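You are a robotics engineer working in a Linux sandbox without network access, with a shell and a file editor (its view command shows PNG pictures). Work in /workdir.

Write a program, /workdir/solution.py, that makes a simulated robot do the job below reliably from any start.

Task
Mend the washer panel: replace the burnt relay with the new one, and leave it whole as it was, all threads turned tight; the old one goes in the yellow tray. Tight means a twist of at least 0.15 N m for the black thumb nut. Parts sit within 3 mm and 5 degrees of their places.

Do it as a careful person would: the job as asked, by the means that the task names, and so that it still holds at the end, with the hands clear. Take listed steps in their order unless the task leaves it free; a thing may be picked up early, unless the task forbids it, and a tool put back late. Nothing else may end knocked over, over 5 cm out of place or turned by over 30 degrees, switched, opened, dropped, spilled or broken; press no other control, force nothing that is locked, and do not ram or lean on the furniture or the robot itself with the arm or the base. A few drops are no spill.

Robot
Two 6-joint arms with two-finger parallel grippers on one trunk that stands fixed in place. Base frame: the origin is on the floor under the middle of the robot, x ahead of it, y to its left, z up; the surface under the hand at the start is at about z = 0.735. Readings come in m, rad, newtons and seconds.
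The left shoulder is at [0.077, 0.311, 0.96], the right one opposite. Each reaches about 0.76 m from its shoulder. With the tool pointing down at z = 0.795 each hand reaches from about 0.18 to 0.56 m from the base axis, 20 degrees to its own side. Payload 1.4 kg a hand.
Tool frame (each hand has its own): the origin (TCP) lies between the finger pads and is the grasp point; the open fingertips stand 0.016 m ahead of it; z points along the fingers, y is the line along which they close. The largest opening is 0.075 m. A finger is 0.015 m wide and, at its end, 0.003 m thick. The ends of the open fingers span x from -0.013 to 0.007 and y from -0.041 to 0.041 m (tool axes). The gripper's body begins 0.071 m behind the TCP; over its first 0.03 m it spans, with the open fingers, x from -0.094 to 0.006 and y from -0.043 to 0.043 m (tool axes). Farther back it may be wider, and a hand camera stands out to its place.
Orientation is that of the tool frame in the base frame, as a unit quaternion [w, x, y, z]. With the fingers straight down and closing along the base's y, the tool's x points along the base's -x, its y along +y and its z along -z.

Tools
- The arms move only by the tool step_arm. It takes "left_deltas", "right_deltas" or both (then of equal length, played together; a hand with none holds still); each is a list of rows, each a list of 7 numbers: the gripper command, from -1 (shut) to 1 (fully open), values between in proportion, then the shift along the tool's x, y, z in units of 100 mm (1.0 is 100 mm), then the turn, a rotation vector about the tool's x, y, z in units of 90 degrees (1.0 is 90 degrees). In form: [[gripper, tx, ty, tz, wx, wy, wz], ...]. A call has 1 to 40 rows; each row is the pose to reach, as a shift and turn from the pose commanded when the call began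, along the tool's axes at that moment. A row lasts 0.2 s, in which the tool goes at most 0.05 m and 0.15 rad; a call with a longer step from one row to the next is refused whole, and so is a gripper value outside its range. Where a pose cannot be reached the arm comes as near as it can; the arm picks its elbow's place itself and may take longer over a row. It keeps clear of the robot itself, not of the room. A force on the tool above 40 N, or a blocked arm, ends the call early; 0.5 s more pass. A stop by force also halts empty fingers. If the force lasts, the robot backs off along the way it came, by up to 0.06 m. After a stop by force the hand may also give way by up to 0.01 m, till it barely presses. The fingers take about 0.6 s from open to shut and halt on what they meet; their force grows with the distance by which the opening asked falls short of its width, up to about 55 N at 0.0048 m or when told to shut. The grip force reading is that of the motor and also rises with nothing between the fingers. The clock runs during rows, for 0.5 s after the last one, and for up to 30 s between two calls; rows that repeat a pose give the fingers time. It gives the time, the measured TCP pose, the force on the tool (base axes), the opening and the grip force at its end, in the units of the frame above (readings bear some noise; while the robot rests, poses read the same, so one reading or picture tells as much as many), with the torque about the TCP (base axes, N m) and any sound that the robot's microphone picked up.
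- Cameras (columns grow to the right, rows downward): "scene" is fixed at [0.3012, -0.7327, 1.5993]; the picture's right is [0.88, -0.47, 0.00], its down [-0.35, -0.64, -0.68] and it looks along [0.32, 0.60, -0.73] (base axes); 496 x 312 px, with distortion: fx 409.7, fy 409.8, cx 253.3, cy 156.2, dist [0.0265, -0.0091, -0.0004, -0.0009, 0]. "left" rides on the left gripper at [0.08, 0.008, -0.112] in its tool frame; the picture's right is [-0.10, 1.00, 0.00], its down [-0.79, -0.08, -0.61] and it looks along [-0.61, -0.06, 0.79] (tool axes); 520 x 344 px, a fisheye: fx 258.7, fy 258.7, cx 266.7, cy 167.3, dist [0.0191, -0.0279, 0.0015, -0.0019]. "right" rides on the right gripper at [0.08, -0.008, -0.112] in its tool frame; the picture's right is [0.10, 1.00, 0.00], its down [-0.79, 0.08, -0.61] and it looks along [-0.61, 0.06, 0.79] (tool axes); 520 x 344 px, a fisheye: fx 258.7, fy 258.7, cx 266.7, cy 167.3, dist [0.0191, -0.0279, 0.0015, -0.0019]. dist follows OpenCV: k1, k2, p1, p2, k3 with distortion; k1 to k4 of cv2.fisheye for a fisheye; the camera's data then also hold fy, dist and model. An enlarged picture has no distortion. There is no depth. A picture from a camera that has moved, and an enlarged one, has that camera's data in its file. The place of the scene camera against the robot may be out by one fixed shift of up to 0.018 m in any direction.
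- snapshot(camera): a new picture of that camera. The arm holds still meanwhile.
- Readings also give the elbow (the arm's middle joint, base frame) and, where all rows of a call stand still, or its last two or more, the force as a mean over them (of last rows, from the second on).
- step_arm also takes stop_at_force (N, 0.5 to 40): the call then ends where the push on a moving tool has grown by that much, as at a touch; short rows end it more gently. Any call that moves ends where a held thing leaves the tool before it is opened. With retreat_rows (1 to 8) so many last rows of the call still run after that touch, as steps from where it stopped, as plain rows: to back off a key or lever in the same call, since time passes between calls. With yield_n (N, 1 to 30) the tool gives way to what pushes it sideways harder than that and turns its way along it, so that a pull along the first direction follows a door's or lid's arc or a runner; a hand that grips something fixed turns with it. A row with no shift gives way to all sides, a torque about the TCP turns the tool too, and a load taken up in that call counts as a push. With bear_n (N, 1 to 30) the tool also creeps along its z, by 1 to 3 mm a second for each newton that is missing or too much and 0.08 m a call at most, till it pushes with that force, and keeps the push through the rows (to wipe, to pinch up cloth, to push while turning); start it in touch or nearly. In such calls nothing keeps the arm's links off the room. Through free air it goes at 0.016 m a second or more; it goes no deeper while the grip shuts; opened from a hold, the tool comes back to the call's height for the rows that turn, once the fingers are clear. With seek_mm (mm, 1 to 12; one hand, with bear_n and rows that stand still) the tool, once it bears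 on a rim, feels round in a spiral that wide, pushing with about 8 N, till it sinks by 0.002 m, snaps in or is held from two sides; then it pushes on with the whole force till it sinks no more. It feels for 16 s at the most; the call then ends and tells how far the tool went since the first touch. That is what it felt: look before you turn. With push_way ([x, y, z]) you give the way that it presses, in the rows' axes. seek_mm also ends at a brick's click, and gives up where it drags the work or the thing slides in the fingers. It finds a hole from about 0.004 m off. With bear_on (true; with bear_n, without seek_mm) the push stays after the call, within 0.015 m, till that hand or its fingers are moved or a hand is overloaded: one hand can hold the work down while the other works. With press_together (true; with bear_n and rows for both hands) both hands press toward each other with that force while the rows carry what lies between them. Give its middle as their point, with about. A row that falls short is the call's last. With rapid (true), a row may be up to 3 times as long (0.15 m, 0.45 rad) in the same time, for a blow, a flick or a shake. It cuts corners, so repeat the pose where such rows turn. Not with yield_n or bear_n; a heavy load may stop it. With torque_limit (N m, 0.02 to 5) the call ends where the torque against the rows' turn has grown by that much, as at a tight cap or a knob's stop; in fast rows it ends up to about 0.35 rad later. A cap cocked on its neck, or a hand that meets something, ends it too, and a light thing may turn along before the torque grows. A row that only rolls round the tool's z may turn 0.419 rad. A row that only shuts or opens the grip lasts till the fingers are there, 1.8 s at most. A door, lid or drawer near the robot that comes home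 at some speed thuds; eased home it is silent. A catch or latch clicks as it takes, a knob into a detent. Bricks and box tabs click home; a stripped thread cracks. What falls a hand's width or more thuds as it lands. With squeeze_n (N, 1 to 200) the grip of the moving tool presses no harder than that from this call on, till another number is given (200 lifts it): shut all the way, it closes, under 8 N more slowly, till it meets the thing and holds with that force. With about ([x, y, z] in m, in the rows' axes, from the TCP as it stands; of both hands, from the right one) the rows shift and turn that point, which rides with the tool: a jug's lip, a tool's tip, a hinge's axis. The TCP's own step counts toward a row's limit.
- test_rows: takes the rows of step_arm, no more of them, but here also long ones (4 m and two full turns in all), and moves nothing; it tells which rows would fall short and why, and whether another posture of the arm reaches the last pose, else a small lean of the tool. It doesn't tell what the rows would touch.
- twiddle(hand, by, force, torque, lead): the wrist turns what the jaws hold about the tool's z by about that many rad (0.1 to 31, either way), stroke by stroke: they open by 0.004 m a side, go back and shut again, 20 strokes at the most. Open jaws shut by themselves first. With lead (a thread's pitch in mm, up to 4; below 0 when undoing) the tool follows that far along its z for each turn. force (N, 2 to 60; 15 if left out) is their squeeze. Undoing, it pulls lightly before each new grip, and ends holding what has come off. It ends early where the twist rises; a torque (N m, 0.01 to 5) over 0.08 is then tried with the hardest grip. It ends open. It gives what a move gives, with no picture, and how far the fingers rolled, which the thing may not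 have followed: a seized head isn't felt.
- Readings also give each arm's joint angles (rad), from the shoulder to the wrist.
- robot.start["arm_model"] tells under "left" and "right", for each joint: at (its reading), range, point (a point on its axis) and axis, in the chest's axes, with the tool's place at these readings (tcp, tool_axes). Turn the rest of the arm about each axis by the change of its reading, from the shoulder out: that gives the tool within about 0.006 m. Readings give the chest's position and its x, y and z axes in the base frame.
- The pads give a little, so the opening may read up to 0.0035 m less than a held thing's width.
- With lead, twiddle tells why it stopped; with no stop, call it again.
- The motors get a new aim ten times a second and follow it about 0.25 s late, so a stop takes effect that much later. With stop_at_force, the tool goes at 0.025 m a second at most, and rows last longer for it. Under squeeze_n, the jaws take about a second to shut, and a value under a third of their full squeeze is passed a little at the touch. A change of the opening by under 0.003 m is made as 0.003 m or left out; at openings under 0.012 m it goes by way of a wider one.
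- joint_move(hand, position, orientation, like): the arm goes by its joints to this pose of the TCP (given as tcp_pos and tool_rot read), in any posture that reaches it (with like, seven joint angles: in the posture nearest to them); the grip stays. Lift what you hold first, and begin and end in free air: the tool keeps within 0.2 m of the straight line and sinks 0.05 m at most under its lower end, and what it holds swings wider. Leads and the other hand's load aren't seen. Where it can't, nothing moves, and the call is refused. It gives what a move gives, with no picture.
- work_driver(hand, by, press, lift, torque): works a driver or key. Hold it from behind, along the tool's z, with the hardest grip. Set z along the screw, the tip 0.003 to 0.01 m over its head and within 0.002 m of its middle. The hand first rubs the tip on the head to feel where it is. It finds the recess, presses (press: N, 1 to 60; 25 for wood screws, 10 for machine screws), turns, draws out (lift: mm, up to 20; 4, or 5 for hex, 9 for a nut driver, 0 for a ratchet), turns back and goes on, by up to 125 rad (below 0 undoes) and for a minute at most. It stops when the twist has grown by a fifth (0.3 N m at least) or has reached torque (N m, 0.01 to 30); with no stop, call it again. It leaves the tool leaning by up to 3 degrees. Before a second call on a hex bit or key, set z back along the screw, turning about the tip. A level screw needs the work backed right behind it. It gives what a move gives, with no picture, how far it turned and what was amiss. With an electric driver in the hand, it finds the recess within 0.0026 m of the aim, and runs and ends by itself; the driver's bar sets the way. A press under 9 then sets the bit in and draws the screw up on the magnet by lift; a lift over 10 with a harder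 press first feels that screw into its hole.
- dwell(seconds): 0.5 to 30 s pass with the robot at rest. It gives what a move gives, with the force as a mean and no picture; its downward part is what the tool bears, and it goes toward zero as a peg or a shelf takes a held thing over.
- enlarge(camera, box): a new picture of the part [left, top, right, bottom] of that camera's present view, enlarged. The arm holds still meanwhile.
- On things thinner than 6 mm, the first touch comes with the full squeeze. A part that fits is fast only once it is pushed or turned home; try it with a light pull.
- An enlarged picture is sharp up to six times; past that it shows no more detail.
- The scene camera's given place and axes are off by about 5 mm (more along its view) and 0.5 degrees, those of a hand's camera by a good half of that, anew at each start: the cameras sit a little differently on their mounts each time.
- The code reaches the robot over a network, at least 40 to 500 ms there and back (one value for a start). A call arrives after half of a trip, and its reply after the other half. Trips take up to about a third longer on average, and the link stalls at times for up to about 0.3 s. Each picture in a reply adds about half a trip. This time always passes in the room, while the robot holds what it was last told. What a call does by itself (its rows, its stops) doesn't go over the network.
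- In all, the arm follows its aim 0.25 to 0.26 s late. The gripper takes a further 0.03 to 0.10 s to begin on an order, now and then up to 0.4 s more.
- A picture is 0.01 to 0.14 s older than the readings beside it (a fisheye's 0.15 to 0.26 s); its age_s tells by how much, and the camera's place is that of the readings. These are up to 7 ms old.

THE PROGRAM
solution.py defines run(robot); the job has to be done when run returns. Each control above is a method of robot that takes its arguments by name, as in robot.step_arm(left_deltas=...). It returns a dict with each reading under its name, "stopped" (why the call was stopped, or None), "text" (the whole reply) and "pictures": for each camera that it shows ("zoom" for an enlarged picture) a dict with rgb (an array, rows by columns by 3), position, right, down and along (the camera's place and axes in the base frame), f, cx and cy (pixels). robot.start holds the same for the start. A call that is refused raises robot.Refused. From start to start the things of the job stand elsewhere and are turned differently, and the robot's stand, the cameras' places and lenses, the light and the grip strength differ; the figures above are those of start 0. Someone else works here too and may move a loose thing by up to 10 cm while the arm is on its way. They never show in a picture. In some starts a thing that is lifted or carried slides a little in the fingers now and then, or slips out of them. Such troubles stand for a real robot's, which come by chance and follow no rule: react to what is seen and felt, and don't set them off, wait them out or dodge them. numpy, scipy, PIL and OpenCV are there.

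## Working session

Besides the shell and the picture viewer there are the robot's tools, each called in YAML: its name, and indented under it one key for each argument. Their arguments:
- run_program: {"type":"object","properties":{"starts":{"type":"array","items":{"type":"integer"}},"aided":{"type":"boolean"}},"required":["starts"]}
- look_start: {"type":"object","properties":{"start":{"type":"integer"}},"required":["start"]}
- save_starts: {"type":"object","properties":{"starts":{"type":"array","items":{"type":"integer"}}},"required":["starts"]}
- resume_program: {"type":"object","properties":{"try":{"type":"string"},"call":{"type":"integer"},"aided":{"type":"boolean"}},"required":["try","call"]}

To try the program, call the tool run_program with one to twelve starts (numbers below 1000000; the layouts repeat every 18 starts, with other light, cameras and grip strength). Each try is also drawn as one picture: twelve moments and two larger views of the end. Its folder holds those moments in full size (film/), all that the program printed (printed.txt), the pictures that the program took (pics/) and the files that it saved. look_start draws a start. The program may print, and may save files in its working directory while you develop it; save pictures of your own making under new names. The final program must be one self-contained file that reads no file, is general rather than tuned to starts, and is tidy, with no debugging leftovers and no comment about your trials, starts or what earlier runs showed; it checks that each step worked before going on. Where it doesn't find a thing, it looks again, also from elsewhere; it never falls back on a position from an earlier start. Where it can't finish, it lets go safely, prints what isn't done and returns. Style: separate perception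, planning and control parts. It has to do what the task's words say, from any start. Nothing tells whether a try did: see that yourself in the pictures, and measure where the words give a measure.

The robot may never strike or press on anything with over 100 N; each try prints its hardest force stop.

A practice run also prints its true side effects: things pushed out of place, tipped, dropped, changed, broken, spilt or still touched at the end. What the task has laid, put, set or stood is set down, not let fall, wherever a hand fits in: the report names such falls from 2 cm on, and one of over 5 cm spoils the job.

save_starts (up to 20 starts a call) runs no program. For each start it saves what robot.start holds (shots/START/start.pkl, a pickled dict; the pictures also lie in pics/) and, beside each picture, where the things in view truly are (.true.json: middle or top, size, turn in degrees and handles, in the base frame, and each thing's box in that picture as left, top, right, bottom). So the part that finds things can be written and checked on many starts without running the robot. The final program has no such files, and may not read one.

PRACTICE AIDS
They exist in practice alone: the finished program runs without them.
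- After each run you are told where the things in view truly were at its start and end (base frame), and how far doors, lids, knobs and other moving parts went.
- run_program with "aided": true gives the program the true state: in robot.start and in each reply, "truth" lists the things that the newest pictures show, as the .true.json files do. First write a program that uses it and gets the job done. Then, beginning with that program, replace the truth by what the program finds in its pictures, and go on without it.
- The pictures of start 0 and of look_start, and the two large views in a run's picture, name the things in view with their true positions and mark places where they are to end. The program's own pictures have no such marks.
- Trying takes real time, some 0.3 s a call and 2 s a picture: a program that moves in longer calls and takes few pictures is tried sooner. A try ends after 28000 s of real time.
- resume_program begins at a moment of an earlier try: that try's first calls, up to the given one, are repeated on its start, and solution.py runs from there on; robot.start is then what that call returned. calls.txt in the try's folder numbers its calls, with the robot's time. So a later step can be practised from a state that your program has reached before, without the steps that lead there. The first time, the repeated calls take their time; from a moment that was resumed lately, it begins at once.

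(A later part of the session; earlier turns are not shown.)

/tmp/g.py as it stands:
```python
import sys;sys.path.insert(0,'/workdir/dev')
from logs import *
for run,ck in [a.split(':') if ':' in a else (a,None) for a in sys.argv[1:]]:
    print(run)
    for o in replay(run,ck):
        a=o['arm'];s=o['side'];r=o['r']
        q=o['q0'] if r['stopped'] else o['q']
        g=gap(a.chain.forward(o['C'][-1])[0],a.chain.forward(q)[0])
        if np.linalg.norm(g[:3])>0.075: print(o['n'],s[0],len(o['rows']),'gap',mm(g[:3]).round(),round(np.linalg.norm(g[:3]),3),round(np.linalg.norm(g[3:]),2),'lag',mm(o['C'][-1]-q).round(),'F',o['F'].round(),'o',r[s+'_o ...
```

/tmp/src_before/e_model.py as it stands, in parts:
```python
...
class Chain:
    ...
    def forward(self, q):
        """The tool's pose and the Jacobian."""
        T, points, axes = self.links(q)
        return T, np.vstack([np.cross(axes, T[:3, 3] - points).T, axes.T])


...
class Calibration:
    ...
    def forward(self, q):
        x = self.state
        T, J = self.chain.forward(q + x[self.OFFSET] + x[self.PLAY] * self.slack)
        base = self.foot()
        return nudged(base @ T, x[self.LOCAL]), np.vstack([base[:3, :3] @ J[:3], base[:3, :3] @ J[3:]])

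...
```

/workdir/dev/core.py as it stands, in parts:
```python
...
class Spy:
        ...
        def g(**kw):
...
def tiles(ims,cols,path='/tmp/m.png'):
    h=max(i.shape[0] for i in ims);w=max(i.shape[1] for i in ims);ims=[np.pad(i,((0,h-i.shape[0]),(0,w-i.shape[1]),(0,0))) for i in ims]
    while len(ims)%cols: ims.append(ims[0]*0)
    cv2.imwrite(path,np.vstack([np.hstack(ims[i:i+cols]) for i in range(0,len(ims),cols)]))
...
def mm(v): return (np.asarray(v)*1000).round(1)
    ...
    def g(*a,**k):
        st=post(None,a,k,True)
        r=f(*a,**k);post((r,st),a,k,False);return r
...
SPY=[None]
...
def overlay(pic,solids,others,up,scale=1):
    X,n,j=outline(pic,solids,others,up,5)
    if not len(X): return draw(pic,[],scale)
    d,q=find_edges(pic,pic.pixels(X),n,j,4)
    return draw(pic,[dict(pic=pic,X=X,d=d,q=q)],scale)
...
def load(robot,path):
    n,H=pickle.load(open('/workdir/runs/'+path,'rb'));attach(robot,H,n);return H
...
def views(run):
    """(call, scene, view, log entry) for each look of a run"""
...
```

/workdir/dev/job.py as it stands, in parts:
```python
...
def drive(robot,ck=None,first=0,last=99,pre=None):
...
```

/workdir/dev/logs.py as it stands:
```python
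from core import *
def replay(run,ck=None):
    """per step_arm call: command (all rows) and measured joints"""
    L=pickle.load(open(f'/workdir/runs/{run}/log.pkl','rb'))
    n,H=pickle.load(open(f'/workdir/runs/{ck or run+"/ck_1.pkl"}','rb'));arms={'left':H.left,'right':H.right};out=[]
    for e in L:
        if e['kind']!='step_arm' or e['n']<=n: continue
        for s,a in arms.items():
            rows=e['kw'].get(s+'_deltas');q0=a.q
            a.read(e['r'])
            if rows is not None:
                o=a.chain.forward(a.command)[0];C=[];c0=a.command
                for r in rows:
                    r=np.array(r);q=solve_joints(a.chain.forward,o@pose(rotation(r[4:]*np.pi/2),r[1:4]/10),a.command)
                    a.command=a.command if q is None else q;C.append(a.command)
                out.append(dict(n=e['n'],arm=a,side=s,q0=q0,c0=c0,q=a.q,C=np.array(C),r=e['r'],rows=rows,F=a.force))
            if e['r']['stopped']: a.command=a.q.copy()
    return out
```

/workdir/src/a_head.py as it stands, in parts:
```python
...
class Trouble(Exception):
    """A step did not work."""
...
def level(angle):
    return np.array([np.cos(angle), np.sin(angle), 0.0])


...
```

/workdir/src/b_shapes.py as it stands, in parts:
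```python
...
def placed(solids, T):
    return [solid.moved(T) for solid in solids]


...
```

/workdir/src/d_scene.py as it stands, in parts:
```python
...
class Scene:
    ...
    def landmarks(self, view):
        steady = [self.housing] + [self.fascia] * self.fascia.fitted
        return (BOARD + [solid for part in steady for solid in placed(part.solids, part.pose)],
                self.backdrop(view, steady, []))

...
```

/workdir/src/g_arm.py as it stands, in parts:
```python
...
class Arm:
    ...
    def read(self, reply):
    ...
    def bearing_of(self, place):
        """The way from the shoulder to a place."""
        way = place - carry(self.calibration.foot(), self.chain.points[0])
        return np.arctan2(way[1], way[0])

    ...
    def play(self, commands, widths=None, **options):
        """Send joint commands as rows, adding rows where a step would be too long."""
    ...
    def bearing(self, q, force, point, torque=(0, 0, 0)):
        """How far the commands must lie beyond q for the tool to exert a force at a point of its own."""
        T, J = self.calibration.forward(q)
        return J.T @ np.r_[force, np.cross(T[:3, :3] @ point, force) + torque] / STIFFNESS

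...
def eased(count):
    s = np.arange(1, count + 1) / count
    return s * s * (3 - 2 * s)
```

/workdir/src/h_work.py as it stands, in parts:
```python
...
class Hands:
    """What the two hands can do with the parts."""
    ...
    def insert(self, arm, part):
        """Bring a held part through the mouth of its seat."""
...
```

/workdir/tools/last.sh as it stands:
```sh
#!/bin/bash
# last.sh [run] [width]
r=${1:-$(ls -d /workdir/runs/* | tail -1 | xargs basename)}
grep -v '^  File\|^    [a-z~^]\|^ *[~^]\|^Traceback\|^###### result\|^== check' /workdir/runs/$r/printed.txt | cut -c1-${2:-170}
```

```bash
cd /workdir; sed -i 's/>0.075/>0.05/' /tmp/g.py;  python3 /tmp/g.py 033_start12 031_start9 032_start9:031_start9/ck_5.pkl 033_start5 033_start3 033_start1 2>&1 | cut -c1-200 | head -90; grep -n "pull" runs/03[123]*/printed.txt | cut -c1-150
```

```text
033_start12
26 l 12 gap [  33.   33. -107.] 0.117 0.31 lag [   2.  157.   41. -267.  294.  -33.] F [-8.  6. 29.] o 0.0  
30 r 2 gap [25. 16. 44.] 0.053 0.14 lag [  4. -66. -40. -33.  -1.   2.] F [  4.   3. -11.] o 0.0309  
31 r 2 gap [31. 19. 55.] 0.065 0.17 lag [  4. -81. -50. -41.  -1.   2.] F [  1.   1. -14.] o 0.0309  
161 r 12 gap [  -7.  -60. -102.] 0.118 0.28 lag [ -16.  167.   65. -115.  256.  -34.] F [-5. -0. 31.] o 0.0  
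165 l 2 gap [ 28. -15.  46.] 0.055 0.14 lag [ -2. -66. -43. -31.   0.   1.] F [ -2.   1. -12.] o 0.0201  
166 l 2 gap [ 33. -17.  57.] 0.068 0.17 lag [ -2. -82. -50. -39.   1.   0.] F [  4.  -2. -14.] o 0.0201  
167 l 2 gap [ 35. -19.  56.] 0.069 0.18 lag [ -1. -77. -54. -49.   2.   1.] F [ 0.  1. -6.] o 0.0201  pop
238 l 2 gap [-34.  19. -44.] 0.059 0.15 lag [-2. 80. 37. 38. -4. -0.] F [-4.  3. 12.] o 0.0201  
239 l 2 gap [-41.  24. -52.] 0.071 0.19 lag [-3. 96. 46. 45. -5. -2.] F [ 2. -1. 14.] o 0.0201  
240 l 2 gap [-49.  28. -60.] 0.082 0.22 lag [ -2. 111.  54.  53.  -4.  -0.] F [-3.  3. 18.] o 0.0201  
241 l 2 gap [-57.  32. -66.] 0.093 0.25 lag [ -1. 126.  60.  63.  -5.  -0.] F [-3.  1. 20.] o 0.0201  snap
452 r 2 gap [-34. -17. -45.] 0.059 0.16 lag [ 3. 81. 43. 35.  2. -2.] F [-1.  0. 14.] o 0.0303  
453 r 2 gap [-41. -21. -52.] 0.07 0.19 lag [ 2. 96. 52. 41.  2. -2.] F [-4. -1. 15.] o 0.0303  
454 r 2 gap [-49. -26. -59.] 0.081 0.22 lag [  2. 110.  60.  52.   3.  -2.] F [ 2.  0. 19.] o 0.0303  snap
031_start9
28 l 12 gap [  32.   34. -108.] 0.118 0.3 lag [  -0.  154.   48. -271.  290.  -33.] F [-15.   8.  30.] o 0.0  
32 r 2 gap [26. 15. 45.] 0.054 0.14 lag [  1. -68. -41. -34.  -1.  -2.] F [ -1.  -2. -12.] o 0.0308  
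33 r 2 gap [32. 17. 56.] 0.067 0.18 lag [  1. -83. -50. -42.  -1.  -2.] F [ -1.  -1. -14.] o 0.0308  
032_start9
153 r 12 gap [ -12.  -45. -101.] 0.111 0.24 lag [  -1.  168.   65. -122.  208.  -27.] F [-6. -5. 31.] o 0.0  
157 l 2 gap [ 27. -15.  44.] 0.054 0.14 lag [  1. -67. -40. -30.   3.  -2.] F [ -2.   2. -10.] o 0.02  
225 l 2 gap [-36.  19. -44.] 0.06 0.16 lag [-0. 80. 40. 40. -7. -2.] F [-1.  1. 13.] o 0.0198  
226 l 2 gap [-45.  22. -52.] 0.072 0.19 lag [ 2. 94. 53. 44. -7. -2.] F [-2.  2. 16.] o 0.0198  
227 l 2 gap [-53.  26. -60.] 0.084 0.22 lag [  2. 110.  62.  52.  -7.  -2.] F [ 1.  0. 18.] o 0.0198  
228 l 2 gap [-60.  31. -67.] 0.095 0.25 lag [  2. 126.  71.  58.  -9.  -2.] F [ 0. -0. 20.] o 0.0198  
229 l 2 gap [-68.  35. -73.] 0.106 0.28 lag [  1. 139.  78.  66. -10.  -2.] F [-1.  2. 23.] o 0.0198  snap
033_start5
33 l 12 gap [ -45.   40. -110.] 0.125 0.24 lag [  2. 171.  66.  -6.  69.  -5.] F [-11.   8.  27.] o 0.0  
37 r 2 gap [27.  9. 52.] 0.059 0.15 lag [  0. -85. -32. -35.   1.  -3.] F [ -4.  -2. -12.] o 0.03  
38 r 2 gap [32. 12. 64.] 0.073 0.19 lag [   1. -103.  -44.  -40.    1.   -3.] F [ -2.  -0. -15.] o 0.03  
171 r 12 gap [  -5.  -29. -121.] 0.125 0.17 lag [   4.  198.   74. -218.  156.  -28.] F [7. 2. 6.] o 0.0004 row 12 (right hand): the arm was blocked (hand on something 
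174 l 2 gap [ 30. -15.  50.] 0.06 0.15 lag [ -1. -66. -38. -49.  15.   0.] F [ 4. -3. -8.] o 0.0199  
232 l 2 gap [-32.  16. -40.] 0.054 0.15 lag [  0.  61.  32.  53. -21.  -0.] F [ 4. -3.  9.] o 0.0199  
233 l 2 gap [-43.  21. -52.] 0.071 0.2 lag [  1.  85.  36.  75. -27.  -0.] F [ 6. -4. 12.] o 0.0199  
234 l 2 gap [-54.  27. -63.] 0.088 0.24 lag [  2. 102.  52.  86. -31.  -0.] F [-4.  2. 13.] o 0.0199  
235 l 2 gap [-66.  32. -74.] 0.104 0.29 lag [  3. 123.  60. 104. -38.   2.] F [-0.  0. 17.] o 0.0199  
236 l 2 gap [-76.  38. -83.] 0.118 0.33 lag [  2. 143.  65. 120. -46.   2.] F [ 0. -1. 20.] o 0.0199  
237 l 2 gap [-63.  41. -90.] 0.117 0.28 lag [ -8. 148.  79.  55. -17.   2.] F [-6.  2. 24.] o 0.0199  snap
033_start3
34 l 12 gap [ -20.   46. -114.] 0.124 0.27 lag [  4. 171.  64. -90. 232. -32.] F [-4.  4. 29.] o 0.0  
38 r 2 gap [26. 12. 53.] 0.06 0.15 lag [  0. -80. -38. -32.  -2.   0.] F [ -6.  -4. -13.] o 0.0309  
39 r 2 gap [31. 15. 66.] 0.074 0.18 lag [  2. -97. -48. -39.   0.  -2.] F [ -2.  -1. -14.] o 0.0309  
40 r 2 gap [34. 16. 74.] 0.083 0.21 lag [   1. -108.  -57.  -42.    1.   -2.] F [  5.   3. -16.] o 0.0309  
167 r 12 gap [  -4.  -38. -113.] 0.12 0.21 lag [   0.  171.   78. -186.  200.  -17.] F [-14.  -7.  31.] o 0.0  
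168 r 5 gap [ -12.  -18. -125.] 0.127 0.2 lag [  28.  -29.  487. -355.  184.    1.] F [-3.  0.  0.] o 0.0  
033_start1
27 l 12 gap [ -25.   45. -104.] 0.116 0.27 lag [  0. 169.  60. -99. 238. -34.] F [-7.  4. 31.] o 0.0  
30 r 2 gap [25. 21. 55.] 0.064 0.17 lag [  3. -63. -35. -72.   1.  -0.] F [ 2.  1. -8.] o 0.031  
31 r 2 gap [32. 26. 74.] 0.085 0.22 lag [  3. -83. -47. -92.   2.  -0.] F [0. 0. 1.] o 0.031 row 2 (right hand): the arm was blocked; the commanded pose 
32 r 4 gap [40. 31. 96.] 0.108 0.28 lag [   3. -108.  -59. -112.    6.   -0.] F [ 0.  0. -2.] o 0.031 row 4 (right hand): the arm was blocked; the commanded pose 
33 r 4 gap [ 44.  34. 109.] 0.122 0.31 lag [   3. -120.  -68. -127.    7.   -0.] F [ 2.  2. -4.] o 0.031 row 4 (right hand): the arm was blocked; the commanded pose 
34 r 5 gap [ 47.  36. 119.] 0.133 0.35 lag [   3. -132.  -66. -150.    6.    1.] F [ 0.  1. -4.] o 0.031 row 5 (right hand): the arm was blocked (hand on something  
42 l 36 gap [-238.   64. -254.] 0.354 1.18 lag [  -20.  -910.  1613.   216.  1089. -1283.] F [-8. -0. -1.] o 0.0  
runs/031_start9/printed.txt:12:###### 1 pull the knob off
runs/031_start9/printed.txt:20: [35] pull  True o 0.0308
runs/032_start9/printed.txt:9:###### 6 pull the burnt relay out
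runs/032_start9/printed.txt:16: [159] pull  True o 0.02
runs/033_start1/printed.txt:12:###### 1 pull the knob off
runs/033_start1/printed.txt:24: [35] pull  False o 0.031
runs/033_start1/printed.txt:46:    if self.pull_off(arm, part, grip, holds) if holds and part.fitted else self.close(arm, part, grip):
runs/033_start1/printed.txt:48:  File "/workdir/src/h_work.py", line 227, in pull_off
runs/033_start12/printed.txt:12:###### 1 pull the knob off
runs/033_start12/printed.txt:19: [33] pull  True o 0.0309
runs/033_start12/printed.txt:64:###### 6 pull the burnt relay out
runs/033_start12/printed.txt:72: [168] pull  True o 0.0201
runs/033_start3/printed.txt:14:###### 1 pull the knob off
runs/033_start3/printed.txt:22: [42] pull  True o 0.0309
runs/033_start3/printed.txt:71:###### 6 pull the burnt relay out
runs/033_start3/printed.txt:89:    if self.pull_off(arm, part, grip, holds) if holds and part.fitted else self.close(arm, part, grip):
runs/033_start3/printed.txt:91:  File "/workdir/src/h_work.py", line 227, in pull_off
runs/033_start5/printed.txt:14:###### 1 pull the knob off
runs/033_start5/printed.txt:22: [40] pull  True o 0.03
runs/033_start5/printed.txt:70:###### 6 pull the burnt relay out
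runs/033_start5/printed.txt:79: [176] pull  True o 0.0199
```

```bash
cd /workdir; cat > /tmp/k.py <<'E'
import sys;sys.path.insert(0,'/workdir/dev')
from core import *
L=pickle.load(open(f'/workdir/runs/{sys.argv[1]}/log.pkl','rb'))
for e in L:
    if int(sys.argv[2])<=e['n']<=int(sys.argv[3]) and e['kind']=='step_arm':
        k=[x for x in e['kw'] if x.endswith('deltas')][0];s=k.split('_')[0];o='left' if s=='right' else 'right'
        print(e['n'],np.array(e['kw'][k])[[0,-1]].round(3).tolist(),{a:b for a,b in e['r'].items() if a not in('truth','pictures') and not a.startswith((o,'chest'))})
E
python3 /tmp/k.py 033_start3 166 168; bash tools/last.sh 033_start3 | sed -n '/###### 6/,$p'; python3 /tmp/k.py 033_start5 170 172
```

```text
166 [[-1.0, 0.0, -0.017, 0.025, 0.003, -0.001, 0.009], [-1.0, 0.017, -0.055, 0.12, 0.002, -0.0, 0.006]] {'stopped': None, 'time_s': 479.4, 'right_tcp_pos': [0.5334, -0.0225, 0.7898], 'right_tool_rot': [0.068, 0.096, 0.978, 0.174], 'right_ft_force': [7.7, 2.7, 3.6], 'right_torque': [-0.09, 0.02, 0.02], 'right_opening': 0.0, 'right_finger_force': 0.0, 'right_joint angles': [0.412, 1.171, 0.0, 0.812, 0.864, 1.335, 0.642], 'right_elbow': [0.301, -0.1938, 1.063], "right joints allow a turn about the tool's z of": [1.396, -0.698]}
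167 [[-1.0, -0.002, -0.047, 0.041, 0.008, -0.001, 0.001], [-1.0, 0.097, -0.776, 0.946, 0.133, -0.038, -0.006]] {'stopped': None, 'time_s': 482.4, 'right_tcp_pos': [0.5325, -0.025, 0.7796], 'right_tool_rot': [0.065, 0.097, 0.979, 0.165], 'right_ft_force': [-13.7, -7.2, 30.6], 'right_torque': [0.13, 0.02, 0.07], 'right_opening': 0.0, 'right_finger_force': 0.1, 'right_joint angles': [0.414, 1.192, 0.0, 0.806, 0.862, 1.349, 0.642], 'right_elbow': [0.303, -0.194, 1.0582], "right joints allow a turn about the tool's z of": [1.396, -1.047]}
168 [[-1.0, -0.024, 0.062, -0.102, -0.013, 0.004, 0.001], [-1.0, -0.152, 0.534, -1.056, -0.127, 0.043, 0.008]] {'stopped': None, 'time_s': 484.6, 'right_tcp_pos': [0.5452, -0.007, 0.9041], 'right_tool_rot': [0.065, 0.086, 0.958, 0.265], 'right_ft_force': [-2.9, 0.1, 0.5], 'right_torque': [-0.05, -0.1, -0.04], 'right_opening': 0.0, 'right_finger_force': 0.2, 'right_joint angles': [0.384, 1.222, 0.0, 0.319, 1.216, 1.164, 0.642], 'right_elbow': [0.309, -0.2001, 1.0501], "right joints allow a turn about the tool's z of": [1.396, 0.0]}
###### 6 pull the burnt relay out
  [157] look l n=1062 s=0.87 [-0.2 -2.6  0.2 -5.   1.6  1.6]
     trim True 2 [ 3.4 -2.   3. ] -> [0.2 0.3 1.4] [1. 2. 4.]
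  [163] look r n=520 s=0.90 [-0.3 -0.8 -1.1 -2.4  1.   2.2]
     trim True 2 [-1.7  0.6 -9.3] -> [-0.3 -0.5  0.6] [ 1. -2. -5.]
core.Trouble: the right hand cannot reach [0.013 0.009 0.173]
170 [[-1.0, 0.1, -0.048, 0.193, -0.002, 0.018, -0.004], [-1.0, 0.063, -0.045, 0.188, -0.002, 0.007, -0.003]] {'stopped': None, 'time_s': 546.9, 'right_tcp_pos': [0.5392, -0.0757, 0.7878], 'right_tool_rot': [0.085, -0.131, 0.979, 0.13], 'right_ft_force': [1.7, 0.7, 3.4], 'right_torque': [-0.05, 0.05, 0.0], 'right_opening': 0.0006, 'right_finger_force': 0.1, 'right_joint angles': [0.361, 1.199, 0.0, 0.726, 0.988, 1.358, 0.12], 'right_elbow': [0.3091, -0.2061, 1.0561], "right joints allow a turn about the tool's z of": [1.571, -0.349]}
171 [[-1.0, 0.009, -0.038, 0.011, 0.011, 0.001, -0.001], [-1.0, 0.351, -0.518, 0.957, 0.104, 0.024, -0.014]] {'stopped': 'stopped in row 12 (right hand): the arm was blocked (hand on something outside); the commanded pose is now the measured one', 'time_s': 550.4, 'right_tcp_pos': [0.5392, -0.0768, 0.7861], 'right_tool_rot': [0.085, -0.13, 0.98, 0.127], 'right_ft_force': [7.0, 2.2, 5.5], 'right_torque': [0.01, -0.09, -0.01], 'right_opening': 0.0004, 'right_finger_force': 0.1, 'right_joint angles': [0.361, 1.197, 0.0, 0.733, 0.983, 1.363, 0.12], 'right_elbow': [0.3091, -0.2061, 1.0561], "right joints allow a turn about the tool's z of": [1.92, -0.524], 'stops so far': 1, 'stopped in row 12 (right hand)': 'the arm was blocked (hand on something outside); the commanded pose is now the measured one'}
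172 [[-1.0, 0.0, 0.0, 0.0, 0.0, 0.0, 0.0], [-1.0, 0.0, 0.0, 0.0, 0.0, 0.0, 0.0]] {'stopped': None, 'time_s': 551.6, 'left_tcp_pos': [0.5273, 0.0245, 0.7703], 'left_tool_rot': [0.188, 0.003, 0.982, 0.013], 'left_ft_force': [-0.1, 0.4, -0.1], 'left_mean force': [-0.55, 0.19, 0.52], 'left_torque': [-0.02, -0.07, -0.01], 'left_opening': 0.0199, 'left_finger_force': 53.3, 'left_joint angles': [0.56, 1.138, 0.0, 0.909, 0.782, 1.789, 0.52], 'left_elbow': [0.2799, 0.1619, 1.0711], "left joints allow a turn about the tool's z of": [0.524, -1.571], 'stops so far': 1}
```

```bash
cd /workdir; cat > solution.py <<'E'
import sys;sys.path.insert(0,'/workdir/dev')
from job import *
def sync(a):
    r=SPY[0].log[-1]['r'];s=a.side
    try:
        r2=a.robot.joint_move(hand=s,position=r[s+'_tcp_pos'],orientation=r[s+'_tool_rot'],like=r[s+'_joint angles'])
    except Exception as e:
        print('refused',e);return
    q=a.q;a.read(r2);a.partner.read(r2);a.command=q
    print('sync',s,'dt',round(r2['time_s']-r['time_s'],1),'moved',mm(a.q-q).round(),'F',a.force.round(),'other',a.partner.force.round(),r2['text'][:200].replace('\n',' '))
def test(self,arm):
    h=arm.partner;q=arm.q.copy();hq=h.q.copy();hc=h.command.copy()
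    def ramp(a,q,tag,way,scales):
        d=a.bearing(q,way,TIP);out=[]
        a.play([a.command+(q+a.sag+d*scales[0]-a.command)*s for s in eased(6)])
        for s in scales:
            a.heard='';g=gap(a.chain.forward(q+a.sag+d*s)[0],a.chain.forward(a.q)[0])
            ok=a.play([q+a.sag+d*s]*5)
            out.append(f'{s}:g{np.linalg.norm(g[:3]):.3f} J2 {mm(q+a.sag+d*s-a.q)[1]:.0f} F{a.force.round().astype(int).tolist()}'+('' if ok else ' STOP')+a.heard)
            if not ok or a.heard: break
        print(tag,' | '.join(out[-4:]),flush=True)
        if a.heard: raise Trouble('popped')
        return ok
    sync(arm);sync(h)
    b=h.bearing_of(h.tip)
    for slant in (0,.2,.4,.6,0,.4):
        if ramp(h,hq,f'push {slant}',-(UP-slant*level(b)),list(range(12 if slant<.3 else 22,44,2))): sync(h)
    h.play([h.command+(hq+(hc-hq)*.9-h.command)*s for s in eased(8)])
    b=arm.bearing_of(arm.tip)
    for slant in (.2,.4):
        ok=ramp(arm,q,f'pull {slant}',UP-slant*level(b),list(range(10,28,1)))
        if ok: sync(arm)
        else: h.play([h.command+(hq+(hc-hq)*.9-h.command)*s for s in eased(8)])
    raise Trouble('end')
Hands.pull=test
Hands.release_hold=lambda *a:None
def run(robot): drive(robot,'033_start1/ck_1.pkl',1,1)
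E
```

```text
(no output)
```

resume_program:
  try: "033_start1"
  call: 15
  aided: true

```text
start 1: the program crashed; ended at 179 s after 80 calls; force stops 1, the hardest at 41 N; side effects: cp fascia is still touched; cp knob is still touched; picture: runs/035_start1/film.png
truly, at the start (base frame, m): white fascia middle [0.53, 0.085, 0.768], turned -90.0 degrees; new relay middle [0.477, 0.386, 0.752], turned -54.0 degrees; black thumb nut middle [0.53, 0.207, 0.787], turned -90.0 degrees; black thumb nut middle [0.53, -0.037, 0.787], turned -90.0 degrees; programme knob middle [0.53, 0.019, 0.789], turned -90.0 degrees; scrap top [0.53, -0.17, 0.748], turned -90.0 degrees; yellow tray middle [0.53, -0.17, 0.755], turned -90.0 degrees; control panel housing middle [0.53, 0.085, 0.768], turned -90.0 degrees; panel kit board middle [0.53, 0.085, 0.743], turned -90.0 degrees; yellow towel middle [0.559, -0.387, 0.759], its own corners [[0.577, -0.303, 0.738], [0.633, -0.393, 0.74], [0.591, -0.537, 0.748], [0.582, -0.322, 0.775]], 24% lying open; blue t-shirt middle [0.576, 0.567, 0.781], its own corners (two of the hem, then the upper outer ends) [[0.619, 0.665, 0.737], [0.6, 0.633, 0.736], [0.536, 0.664, 0.766], [0.55, 0.663, 0.739]], the middle of its top edge [0.555, 0.508, 0.814], 12% lying open
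truly, at the end (base frame, m): white fascia middle [0.533, 0.083, 0.768], turned -90.0 degrees; new relay middle [0.48, 0.385, 0.752], turned -54.0 degrees; black thumb nut middle [0.533, 0.205, 0.787], turned -90.0 degrees; black thumb nut middle [0.533, -0.039, 0.787], turned -90.0 degrees; programme knob middle [0.556, 0.032, 0.85], turned -90.0 degrees; scrap top [0.532, -0.171, 0.748], turned -90.0 degrees; control panel housing middle [0.533, 0.083, 0.768], turned -90.0 degrees; panel kit board middle [0.533, 0.084, 0.743], turned -90.0 degrees; yellow tray middle [0.532, -0.171, 0.755], turned -90.0 degrees; control panel leaflet middle [0.814, -0.166, 0.868], turned -103.0 degrees; yellow towel middle [0.559, -0.387, 0.759], its own corners [[0.577, -0.303, 0.738], [0.633, -0.393, 0.74], [0.591, -0.537, 0.748], [0.582, -0.322, 0.775]], 24% lying open
now the measured one {}
push 0.4 26:g0.099 J2 146 F[-11, 4, 28] | 28:g0.105 J2 149 F[-12, 4, 29] | 30:g0.108 J2 160 F[-10, 4, 32] | 32:g0.115 J2 183 F[-1, 1, 4] STOP
   [69] step_arm: stopped in row 2 (left hand): the force on the tool passed its limit at 41 N (the readings are from after the stop); the commanded pose is now the measured one {}
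push 0.6 30:g0.091 J2 142 F[-17, 8, 32] | 32:g0.095 J2 149 F[-16, 7, 33] | 34:g0.099 J2 158 F[-18, 7, 36] | 36:g0.104 J2 181 F[-1, 0, 3] STOP
   [78] step_arm: stopped in row 5 (left hand): the arm was blocked (hand on something outside); the commanded pose is now the measured one {}
push 0 20:g0.122 J2 128 F[-4, 2, 23] | 22:g0.133 J2 136 F[-4, 2, 25] | 24:g0.142 J2 146 F[3, 0, 27] | 26:g0.151 J2 164 F[2, 0, 4] STOP
   [86] step_arm: stopped in row 3 (left hand): the arm was blocked (hand on something outside); the commanded pose is now the measured one {}
push 0.4 28:g0.108 J2 152 F[-6, 4, 30] | 30:g0.113 J2 157 F[-6, 3, 30] | 32:g0.116 J2 167 F[-8, 3, 32] | 34:g0.123 J2 192 F[0, 2, 5] STOP
   [95] step_arm: None {'heard': 'pop'}
pull 0.2 13:g0.065 J2 -76 F[1, -1, -12] | 14:g0.069 J2 -82 F[4, 2, -13] | 15:g0.074 J2 -87 F[-1, -3, -14] | 16:g0.079 J2 -17 F[0, 0, -2]pop
Traceback (most recent call last):
  File "solution.py", line 37, in run
    def run(robot): drive(robot,'033_start1/ck_1.pkl',1,1)
                    ~~~~~^^^^^^^^^^^^^^^^^^^^^^^^^^^^^^^^^
  File "/workdir/dev/job.py", line 23, in drive
    r=f(*a);print('###### result',r)
  File "/workdir/src/i_job.py", line 65, in remove
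    arm = hands.take(self.arms_for(part), part, lambda: self.parking(part), self.yaws_for(part), holds)
  File "/workdir/src/h_work.py", line 148, in take
    if self.pull_off(arm, part, grip, holds) if holds and part.fitted else self.close(arm, part, grip):
       ~~~~~~~~~~~~~^^^^^^^^^^^^^^^^^^^^^^^^
  File "/workdir/src/h_work.py", line 229, in pull_off
    done = self.close(arm, part, grip) and self.pull(arm)
                                           ~~~~~~~~~^^^^^
  File "solution.py", line 31, in test
    ok=ramp(arm,q,f'pull {slant}',UP-slant*level(b),list(range(10,28,1)))
  File "solution.py", line 22, in ramp
    if a.heard: raise Trouble('popped')
                ^^^^^^^^^^^^^^^^^^^^^^^
core.Trouble: popped
```

```bash
cd /workdir; bash tools/last.sh 035_start1 260 | tail -22
```

```text
     trim True 3 [2.  3.6 1. ] -> [ 1.  -0.5  0.2] [ 3. -1. -6.]
  [26] look l n=444 s=0.96 [-3.3  1.6 -0.3  0.5 12.  -3.2]
     trim True 1 [ 4.7 -1.7 -5.2] -> [ 1.1 -1.6  0.7] [ 0. -7. -1.]
 [29] hold_down   o 0.0
 [30] close knob True o 0.031 [  0.1 -66.   45. ] ([1.0, -66.0, 45.0], 0.0, 0)
sync right dt 0.8 moved [-0.  0. -0. -0.  2. -1.] F [ 1. -0. -1.] other [-9.  5. 31.] time_s: 72.0 left_tcp_pos: [0.53, 0.1125, 0.7845] left_tool_rot: [0.095, -0.15, 0.96, -0.217] left_ft_force: [-8.8, 4.6, 31.1] left_torque: [-0.15, -0.04, -0.07] left_opening
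sync left dt 1.0 moved [ -2. -14.  -3.   4. -16.   2.] F [-1.  1.  4.] other [-2.  0.  2.] time_s: 73.0 left_tcp_pos: [0.5316, 0.1105, 0.7929] left_tool_rot: [0.098, -0.149, 0.958, -0.226] left_ft_force: [-1.1, 1.1, 3.6] left_torque: [0.03, -0.08, 0.05] left_o
   [42] step_arm: stopped in row 5 (left hand): the arm was blocked (hand on something outside); the commanded pose is now the measured one {}
push 0 22:g0.130 J2 148 F[-2, 1, 24] | 24:g0.139 J2 157 F[-4, -1, 25] | 26:g0.148 J2 159 F[-4, 0, 25] | 28:g0.155 J2 183 F[1, 0, 3] STOP
   [53] step_arm: stopped in row 3 (left hand): the arm was blocked (hand on something outside); the commanded pose is now the measured one {}
push 0.2 24:g0.115 J2 147 F[-5, 3, 27] | 26:g0.122 J2 154 F[-5, 3, 27] | 28:g0.126 J2 166 F[-5, 3, 30] | 30:g0.134 J2 191 F[1, 1, 4] STOP
   [60] step_arm: stopped in row 4 (left hand): the arm was blocked (hand on something outside); the commanded pose is now the measured one {}
push 0.4 26:g0.099 J2 146 F[-11, 4, 28] | 28:g0.105 J2 149 F[-12, 4, 29] | 30:g0.108 J2 160 F[-10, 4, 32] | 32:g0.115 J2 183 F[-1, 1, 4] STOP
   [69] step_arm: stopped in row 2 (left hand): the force on the tool passed its limit at 41 N (the readings are from after the stop); the commanded pose is now the measured one {}
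push 0.6 30:g0.091 J2 142 F[-17, 8, 32] | 32:g0.095 J2 149 F[-16, 7, 33] | 34:g0.099 J2 158 F[-18, 7, 36] | 36:g0.104 J2 181 F[-1, 0, 3] STOP
   [78] step_arm: stopped in row 5 (left hand): the arm was blocked (hand on something outside); the commanded pose is now the measured one {}
push 0 20:g0.122 J2 128 F[-4, 2, 23] | 22:g0.133 J2 136 F[-4, 2, 25] | 24:g0.142 J2 146 F[3, 0, 27] | 26:g0.151 J2 164 F[2, 0, 4] STOP
   [86] step_arm: stopped in row 3 (left hand): the arm was blocked (hand on something outside); the commanded pose is now the measured one {}
push 0.4 28:g0.108 J2 152 F[-6, 4, 30] | 30:g0.113 J2 157 F[-6, 3, 30] | 32:g0.116 J2 167 F[-8, 3, 32] | 34:g0.123 J2 192 F[0, 2, 5] STOP
   [95] step_arm: None {'heard': 'pop'}
pull 0.2 13:g0.065 J2 -76 F[1, -1, -12] | 14:g0.069 J2 -82 F[4, 2, -13] | 15:g0.074 J2 -87 F[-1, -3, -14] | 16:g0.079 J2 -17 F[0, 0, -2]pop
core.Trouble: popped
```

```bash
cd /workdir; bash tools/last.sh 033_start5 150 | sed -n '/###### 11/,$p' | head -75; bash tools/last.sh 033_start5 150 | grep -c LOST;  for r in 033_start12 033_start3 033_start5; do bash tools/last.sh $r | grep -o 's=0\.[0-9]* [[L]' | cut -c3-5 | sort | uniq -c | tr '\n' ' '; echo; done
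```

```text
###### 11 do the left nut up
  [345] look l n=152 s=0.97 [-0.2 -0.   0.8 -0.4 -3.9  1.3]
     spot left nut True (array([-126.2,  149.6,    0.3]), 0) true ([-126.0, 150.0, 0.0], 159.0, 0)
 [352] close left nut True o 0.0235 [-126.5  149.1    0.3] ([-127.0, 150.0, 0.0], 160.0, 0)
  [355] look l n=609 s=0.76 [ 1.1  1.2 -0.3 -2.2  3.6 -0.3]
     refit left nut n=137 s=1.00 [ -1.2   0.7   0.8  -5.9 -20.6   0. ] at [ -2.2 120.4  65.7]
  [358] look l n=571 s=0.73 [-0.6  1.  -0.6 -0.7  0.3  0.8]
     refit housing n=122 s=0.63 [-0.   1.2 -0.  -0.  -0.   1.7] at [0.3 0.8 0. ]
     refit left nut n=132 s=1.00 [-0.1  0.   0.  -1.1  0.   0. ] at [  2.  121.8  63.6]
     trim False 4 [-0.2  0.3 -1.6] -> [0.3 0.6 0. ] [-1. -3. -2.]
     trim False 4 [0.3 0.6 0. ] -> [-0.6  0.2 -0.2] [-4.  3. -3.]
     trim False 4 [-0.6  0.2 -0.2] -> [ 0.5  0.2 -0.1] [-5. -6. -2.]
 [372] lower left nut True o 0.0233 [  0.7 122.9  51.8] ([1.0, 122.0, 51.0], 162.0, 0)
  [374] look l n=605 s=0.76 [-0.7 -0.3 -0.4  3.7 -5.8  2.4]
     refit left nut n=118 s=0.94 [ -0.4   0.2   0.3  -2.  -14.7   0.1] at [ -0.3 123.   51.7]
 [377] let_go left nut  o 0.0395 [  0.  122.8  51. ] ([1.0, 122.0, 51.0], 162.0, 0)
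  [380] look l n=771 s=0.91 [-2.5  0.2 -0.1 -8.1 -3.8 -2.5]
     trim True 1 [-1.6  0.9 -0.7] -> [ 0.2 -0.4  1.5] [ 3. -5. -1.]
 [401] spin left nut  o 0.0422 [ -0.  122.6  51. ] ([1.0, 122.0, 45.0], 151.0, 0)
 [412] tighten left nut True o 0.0418 [ -0.  122.6  51. ] ([1.0, 122.0, 45.0], 146.0, 0)
  [415] look l n=565 s=0.81 [-2.2  1.  -0.3 -8.2 -0.1 -6.3]
     offset left nut [ -0.3  -0.1   1.3   8.3 -12.4   0. ] s=0.76 ([1.0, 122.0, 45.0], 146.0, 0)
###### 12 do the right nut up
  [418] look r n=87 s=0.92 LOST
     spot right nut True (array([-126.7, -155.3,    0.4]), 0) true ([-129.0, -153.0, 0.0], -159.0, 0)
     trim True 2 [2.  1.6 2.1] -> [0.2 0.4 0.6] [ 1. -2. -3.]
 [424] close right nut True o 0.0237 [-126.6 -155.6    0.4] ([-129.0, -153.0, 0.0], -159.0, 0)
  [427] look r n=450 s=0.76 [-1.5  3.1 -0.2  0.9 -7.8 -0. ]
     refit housing n=83 s=0.48 [0. 0. 0. 0. 0. 0.] at [-0.6  0.4  0. ]
     refit right nut n=118 s=0.94 [-0.6 -0.2 -0.8  2.3 -9.7  0.1] at [  -5.  -121.1   68. ]
  [430] look r n=458 s=0.74 [ 0.2 -1.7  0.2 -0.5 -3.8 -6.1]
     refit housing n=106 s=0.55 [-0.2  0.8  0.  -0.   0.  -0. ] at [-0.8  1.1  0. ]
     refit right nut n=116 s=0.94 [-0.1 -0.   0.1  1.2 -3.9  0.1] at [  -0.6 -123.3   61.4]
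     trim False 4 [1.  2.8 0. ] -> [0.2 1.2 0.1] [-10.   9.  -2.]
     trim False 4 [0.1 1.2 0. ] -> [-0.1  1.2  0.4] [-11.  11.  -2.]
     trim False 4 [-0.2  1.1  0. ] -> [0.6 0.6 0.8] [-14.   6.  -1.]
 [445] lower right nut True o 0.0235 [  -1.6 -123.2   52.1] ([0.0, -122.0, 51.0], -156.0, 0)
  [447] look r n=431 s=0.66 [-2.2  1.4  2.2 -3.8  5.9  0.5]
     refit housing n=64 s=0.50 [0. 0. 0. 0. 0. 0.] at [-0.8  1.1  0. ]
     refit right nut n=108 s=0.89 [ -0.7  -0.2   0.6   1.2 -13.7  -0. ] at [  -4.6 -122.1   54.8]
 [454] lower right nut False o 0.0235 [  -2.8 -122.8   54.2] ([0.0, -122.0, 51.0], -156.0, 0)
  [458] look r n=464 s=0.70 [-1.2  1.  -0.  -2.5  1.   0.8]
     refit right nut n=112 s=0.90 [-0.   0.   0.1  0.1 -8.6  0.1] at [  -4.9 -122.1   56.6]
  [461] look r n=490 s=0.76 [ 0.9 -0.3 -0.   0.5 -1.8 -1.7]
     refit right nut n=108 s=0.92 [ 0.2  0.  -0.1  0.2 -5.2  0.1] at [  -3.7 -122.3   59. ]
     trim False 4 [2.4 1.6 0.5] -> [0.9 0.9 1. ] [-1. -2. -1.]
     trim False 4 [0.9 0.9 1. ] -> [1.5 0.6 1.4] [-3. -4. -2.]
     trim False 4 [1.5 0.6 1.4] -> [0.8 1.7 3.4] [ 2.  0. -1.]
 [476] lower right nut True o 0.0235 [  -3.  -122.1   53.6] ([0.0, -122.0, 51.0], -155.0, 1)
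  [478] look r n=440 s=0.68 [-1.5 -0.   1.9 -1.7 -1.3 -2.2]
     refit right nut n=109 s=0.89 [ 0.1  0.  -0.1 -0.5 -1.6  0.1] at [  -4.4 -122.1   55.4]
 [485] lower right nut False o 0.0235 [  -3.5 -122.5   54.7] ([1.0, -122.0, 51.0], -155.0, 0)
  [489] look r n=439 s=0.67 [-2.3  0.8  0.8 -2.8 -0.9  1.1]
     refit right nut n=115 s=0.93 [-0.2 -0.1  0.3  0.5 -5.6  0.2] at [  -5.9 -122.1   59.9]
  [492] look r n=437 s=0.75 [-0.8 -0.1  0.   0.9 -3.4 -2. ]
     refit right nut n=119 s=0.95 [ 0.2  0.  -0.1  0.4 -0.2  0. ] at [  -2.9 -122.7   61.3]
     trim False 4 [3.3 2.1 0. ] -> [3.8 1.7 0.6] [ 1. -6. -4.]
     trim False 4 [3.7 1.6 0. ] -> [ 2.7  2.  -0.3] [ 1. -2. -3.]
     trim False 4 [2.8 2.  0. ] -> [ 2.2  1.8 -0.4] [ 0. -4. -4.]
 [513] lower right nut False o 0.0235 [  -3.6 -122.9   54.8] ([1.0, -122.0, 51.0], -154.0, 0)
  [517] look r n=375 s=0.65 [-2.   0.8  2.3 -1.9  2.1  2. ]
     refit right nut n=116 s=0.90 [-0.2 -0.1  0.3  0.5 -9.1  0.1] at [  -5.5 -122.2   57.8]
  [520] look r n=395 s=0.67 [ 0.3  0.6 -0.3 -0.6 -0.2 -0.1]
     refit right nut n=117 s=0.89 [ 0.  -0.  -0.   0.  -4.2  0.1] at [  -4.9 -121.8   59.3]
     trim False 4 [2.1 1.2 0.2] -> [1.3 1.5 0.6] [5. 2. 1.]
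     trim False 4 [1.3 1.5 0.6] -> [1.1 1.1 2.9] [1. 4. 0.]
     trim False 4 [1.1 1.1 2.9] -> [1.2 1.1 2.9] [ 1. -0.  0.]
 [539] lower right nut False o 0.0233 [  -3.9 -122.4   55.3] ([1.0, -122.0, 51.0], -154.0, 1)
  [543] look r n=394 s=0.67 [-1.8  0.1  0.9 -1.6 -3.5 -1.7]
     refit right nut n=116 s=0.92 [ 0.1  0.1 -0.2  0.2  2.8 -0.2] at [  -5.6 -122.1   59.4]
  [546] look r n=366 s=0.59 [-1.2  3.   0.3 -0.5  0.1  0.2]
     refit housing n=67 s=0.67 [-0.   0.6  0.  -0.  -0.  -0.4] at [-1.7  1.7  0. ]
     refit right nut n=112 s=0.93 [ 0.1  0.  -0.1 -0.6  0.5 -0.1] at [  -4.4 -118.7   60.4]
     trim False 4 [ 3.1 -0.1  0. ] -> [3.  0.5 0.3] [ 4. -4. -1.]
     trim False 4 [2.9 0.5 0. ] -> [2.4 1.  2.6] [ 1. -3. -0.]
6
      1 0.0       1 0.1       1 0.4       2 0.5       1 0.7      16 0.8      54 0.9 
      1 0.3       1 0.4       1 0.5       1 0.6       2 0.7       7 0.8       8 0.9 
      3 0.0       1 0.1       2 0.2       3 0.4       3 0.5       9 0.6      13 0.7      11 0.8      52 0.9 
```

```bash
cd /workdir; cat > /tmp/lm.py <<'E'
import sys;sys.path.insert(0,'/workdir/dev')
from core import *
run=sys.argv[1];V=views(run);ims=[]
for arg in sys.argv[2:]:
    n,*k=arg.split(':');sc,v,e=V[int(n)];marks,others=sc.landmarks(v)
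    for p in (v.pictures if not k else [v.pictures[int(k[0])]]):
        ims.append(overlay(p,placed(marks,v.board),others,v.up,1.5))
tiles(ims,2)
E
python3 /tmp/lm.py 033_start5 447 430; cat src/b_shapes.py | sed -n 55,123p
```

```text
                     for z, inset in ((0, 0.7), (21, 0)) for a, b in ((4.6, 0), (1.4, 1.4), (3.1, 2.6))])


MAT = (125, 132, 150)
BLACK = (35, 35, 38)
BROWN = (150, 108, 72)
STEEL = (190, 193, 198)
YELLOW = (225, 190, 40)
BUTTONS = (40, 25, 10, -5, -20, -35)
STUD_Y, SHAFT_Y, SOCKET_Y = 122, -66, 82

BOARD = [box((-80, 80), (-335, 335), (0, 8), (130, 95, 60), dull=True),
         box((-79, 79), (-334, 334), (8, 9), (140, 175, 215)),
         box((-25, 25), (200, 260), (9, 15), (235, 175, 200)),
         box((-76, -60), (175, 285), (9, 9.2), (225, 225, 220)),
         *[box((-20, 20), (136 * s, 150 * s), (9, 17), BROWN) for s in (-1, 1)],
         *[box((30 * r, 42 * r), (90 * s, 130 * s), (9, 17), BROWN) for r in (-1, 1) for s in (-1, 1)]]
HOUSING = [box((-28.8, 28.8), (-135, 135), (9, 11), BLACK),
           *[box((26.3 * s, 28.8 * s), (-135, 135), (9, 21), BLACK) for s in (-1, 1)],
           *[box((-28.8, 28.8), (132.5 * s, 135 * s), (9, 21), BLACK) for s in (-1, 1)],
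           box((-22.6, 22.6), (-115.1, 115.1), (15.4, 17), (15, 135, 75)),
           box((-20.55, 20.55), (-113, 113), (17, 17.1), (200, 198, 192)),
           box((-10.9, 10.9), (SOCKET_Y - 13.4, SOCKET_Y + 13.4), (17, 24.4), (190, 182, 132)),
           box((-2, 17.8), (-21.5, 5.4), (17, 38.7), (52, 50, 50)),
           *[box((-19.5, -10.5), (y - 4.5, y + 4.5), (17, 21.9), BLACK) for y in BUTTONS],
           *[drum(-15, y, [(2.05, 20), (2.05, 39.5)], BLACK, sides=8) for y in BUTTONS],
           *[drum(0, y, [(6.3, 11), (6.3, 40)], BLACK, sides=16) for y in (STUD_Y, -STUD_Y)],
           *[drum(0, y, [(3, 40), (3, 56), (2, 57)], (140, 142, 146), sides=16) for y in (STUD_Y, -STUD_Y, SHAFT_Y)],
           *[drum(x, y, [(3.5, 17), (3.5, top)], BLACK, sides=8, dull=True)
             for x, y, top in ((9, 34, 28), (9, 19, 31), (12, -88, 29))],
           box((-7, 7), (SHAFT_Y - 7, SHAFT_Y + 7), (17, 24), STEEL, dull=True),
           drum(0, SHAFT_Y, [(4.5, 24), (4.5, 40)], STEEL, sides=8, dull=True),
           box((7, 20), (-109, -101), (17, 26), (130, 35, 40), dull=True),
           box((-16, -1), (-109, -101), (17, 26), (30, 70, 170), dull=True)]
FASCIA = [box((-29, 29), (-135, 135), (0, 24), (235, 237, 238)),
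          box((-4, 20), (-25, 9), (24, 24.2), (45, 42, 45)),
          *[drum(-15, y, [(4.5, 24), (4.5, 24.5)], (125, 155, 200)) for y in BUTTONS[:-1]],
          drum(-15, BUTTONS[-1], [(4.5, 24), (4.5, 24.5)], (205, 55, 50))]
HOOD = [box((-13.9, 13.9), (-16.45, 16.45), (0, 23), (240, 165, 35))]
RELAY_PINS = box((-4, 4), (-6, 6), (0, 2), BLACK, dull=True)
NEW_RELAY = [box((-7.8, 7.8), (-10.3, 10.3), (2.2, 17), (95, 56, 56)), RELAY_PINS]
OLD_RELAY = [box((-7.8, 7.8), (-10.3, 10.3), (2.2, 17), (48, 38, 40)), RELAY_PINS]
NUT = [drum(0, 0, [(12.4, 5), (12.4, 13), (10.5, 14)], BLACK), drum(0, 0, [(8, 0), (8, 5)], BLACK)]
KNOB = [drum(0, 0, [(16, 0), (16, 16.5), (14.5, 18)], (135, 136, 141), shiny=True)]
TRAY = [box((-38, 38), (-48, 48), (0, 3), YELLOW, dull=True),
        *[Solid(tray_wall(40.3, 50.5, s), YELLOW) for s in (-1, 1)],
        *[Solid(tray_wall(50.5, 40.3, s)[:, [1, 0, 2]], YELLOW) for s in (-1, 1)]]

FULL_OPENING = 0.075
FINGER_TIP = [(6.1, 0, 15.7), (6.1, 2, 15.7), (6.5, 0, 14.7), (6.5, 2.7, 14.7), (-5.5, 0, 16), (-5.5, 2, 16),
              (6, 0.3, -9), (4.7, 7.9, -9), (-29.7, 0.8, -9), (-29.7, 5, -9)]
FINGER_ROOT = [(6, 0.3, -9), (4.7, 7.9, -9), (-29.7, 0.8, -9), (-29.7, 5, -9),
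               (6, 3, -52), (6, 30, -52), (-72, 3, -52), (-72, 20, -52)]
FINGERS = {side: [Solid([(x, side * y, z) for x, y, z in corners], BLACK, dull=dull)
                  for corners, dull in ((FINGER_TIP, False), (FINGER_ROOT, True))] for side in (-1, 1)}
PALM = box((-94, 10), (-75, 75), (-110, -50), BLACK, dull=True)
WRIST = box((-76, 0), (-36, 36), (-260, -110), BLACK, dull=True)
FINGER_BALLS = [(0, 2, 2, 7), (-12, 3, -4, 7), (-2, 4, -14, 9), (-22, 4, -14, 8), (-4, 7, -32, 12), (-26, 6, -32, 12),
                (-46, 6, -34, 11), (-8, 11, -56, 16), (-36, 11, -56, 16), (-64, 10, -56, 16), (-90, 8, -58, 13)]
BODY_BALLS = [*[(x, y, -78, 16) for x in (-6, -44, -84) for y in (-30, 30)], (-88, 0, -96, 16),
              (-44, 0, -100, 31), (-44, 0, -132, 32), (80, 0, -115, 24), (45, 0, -120, 10), (10, 0, -120, 10)]


def gripper(opening):
    """The gripper's solids in the tool's frame."""
    return [PALM, WRIST] + [solid.moved(pose(None, [0, side * opening / 2, 0]))
                            for side, solids in FINGERS.items() for solid in solids]
```

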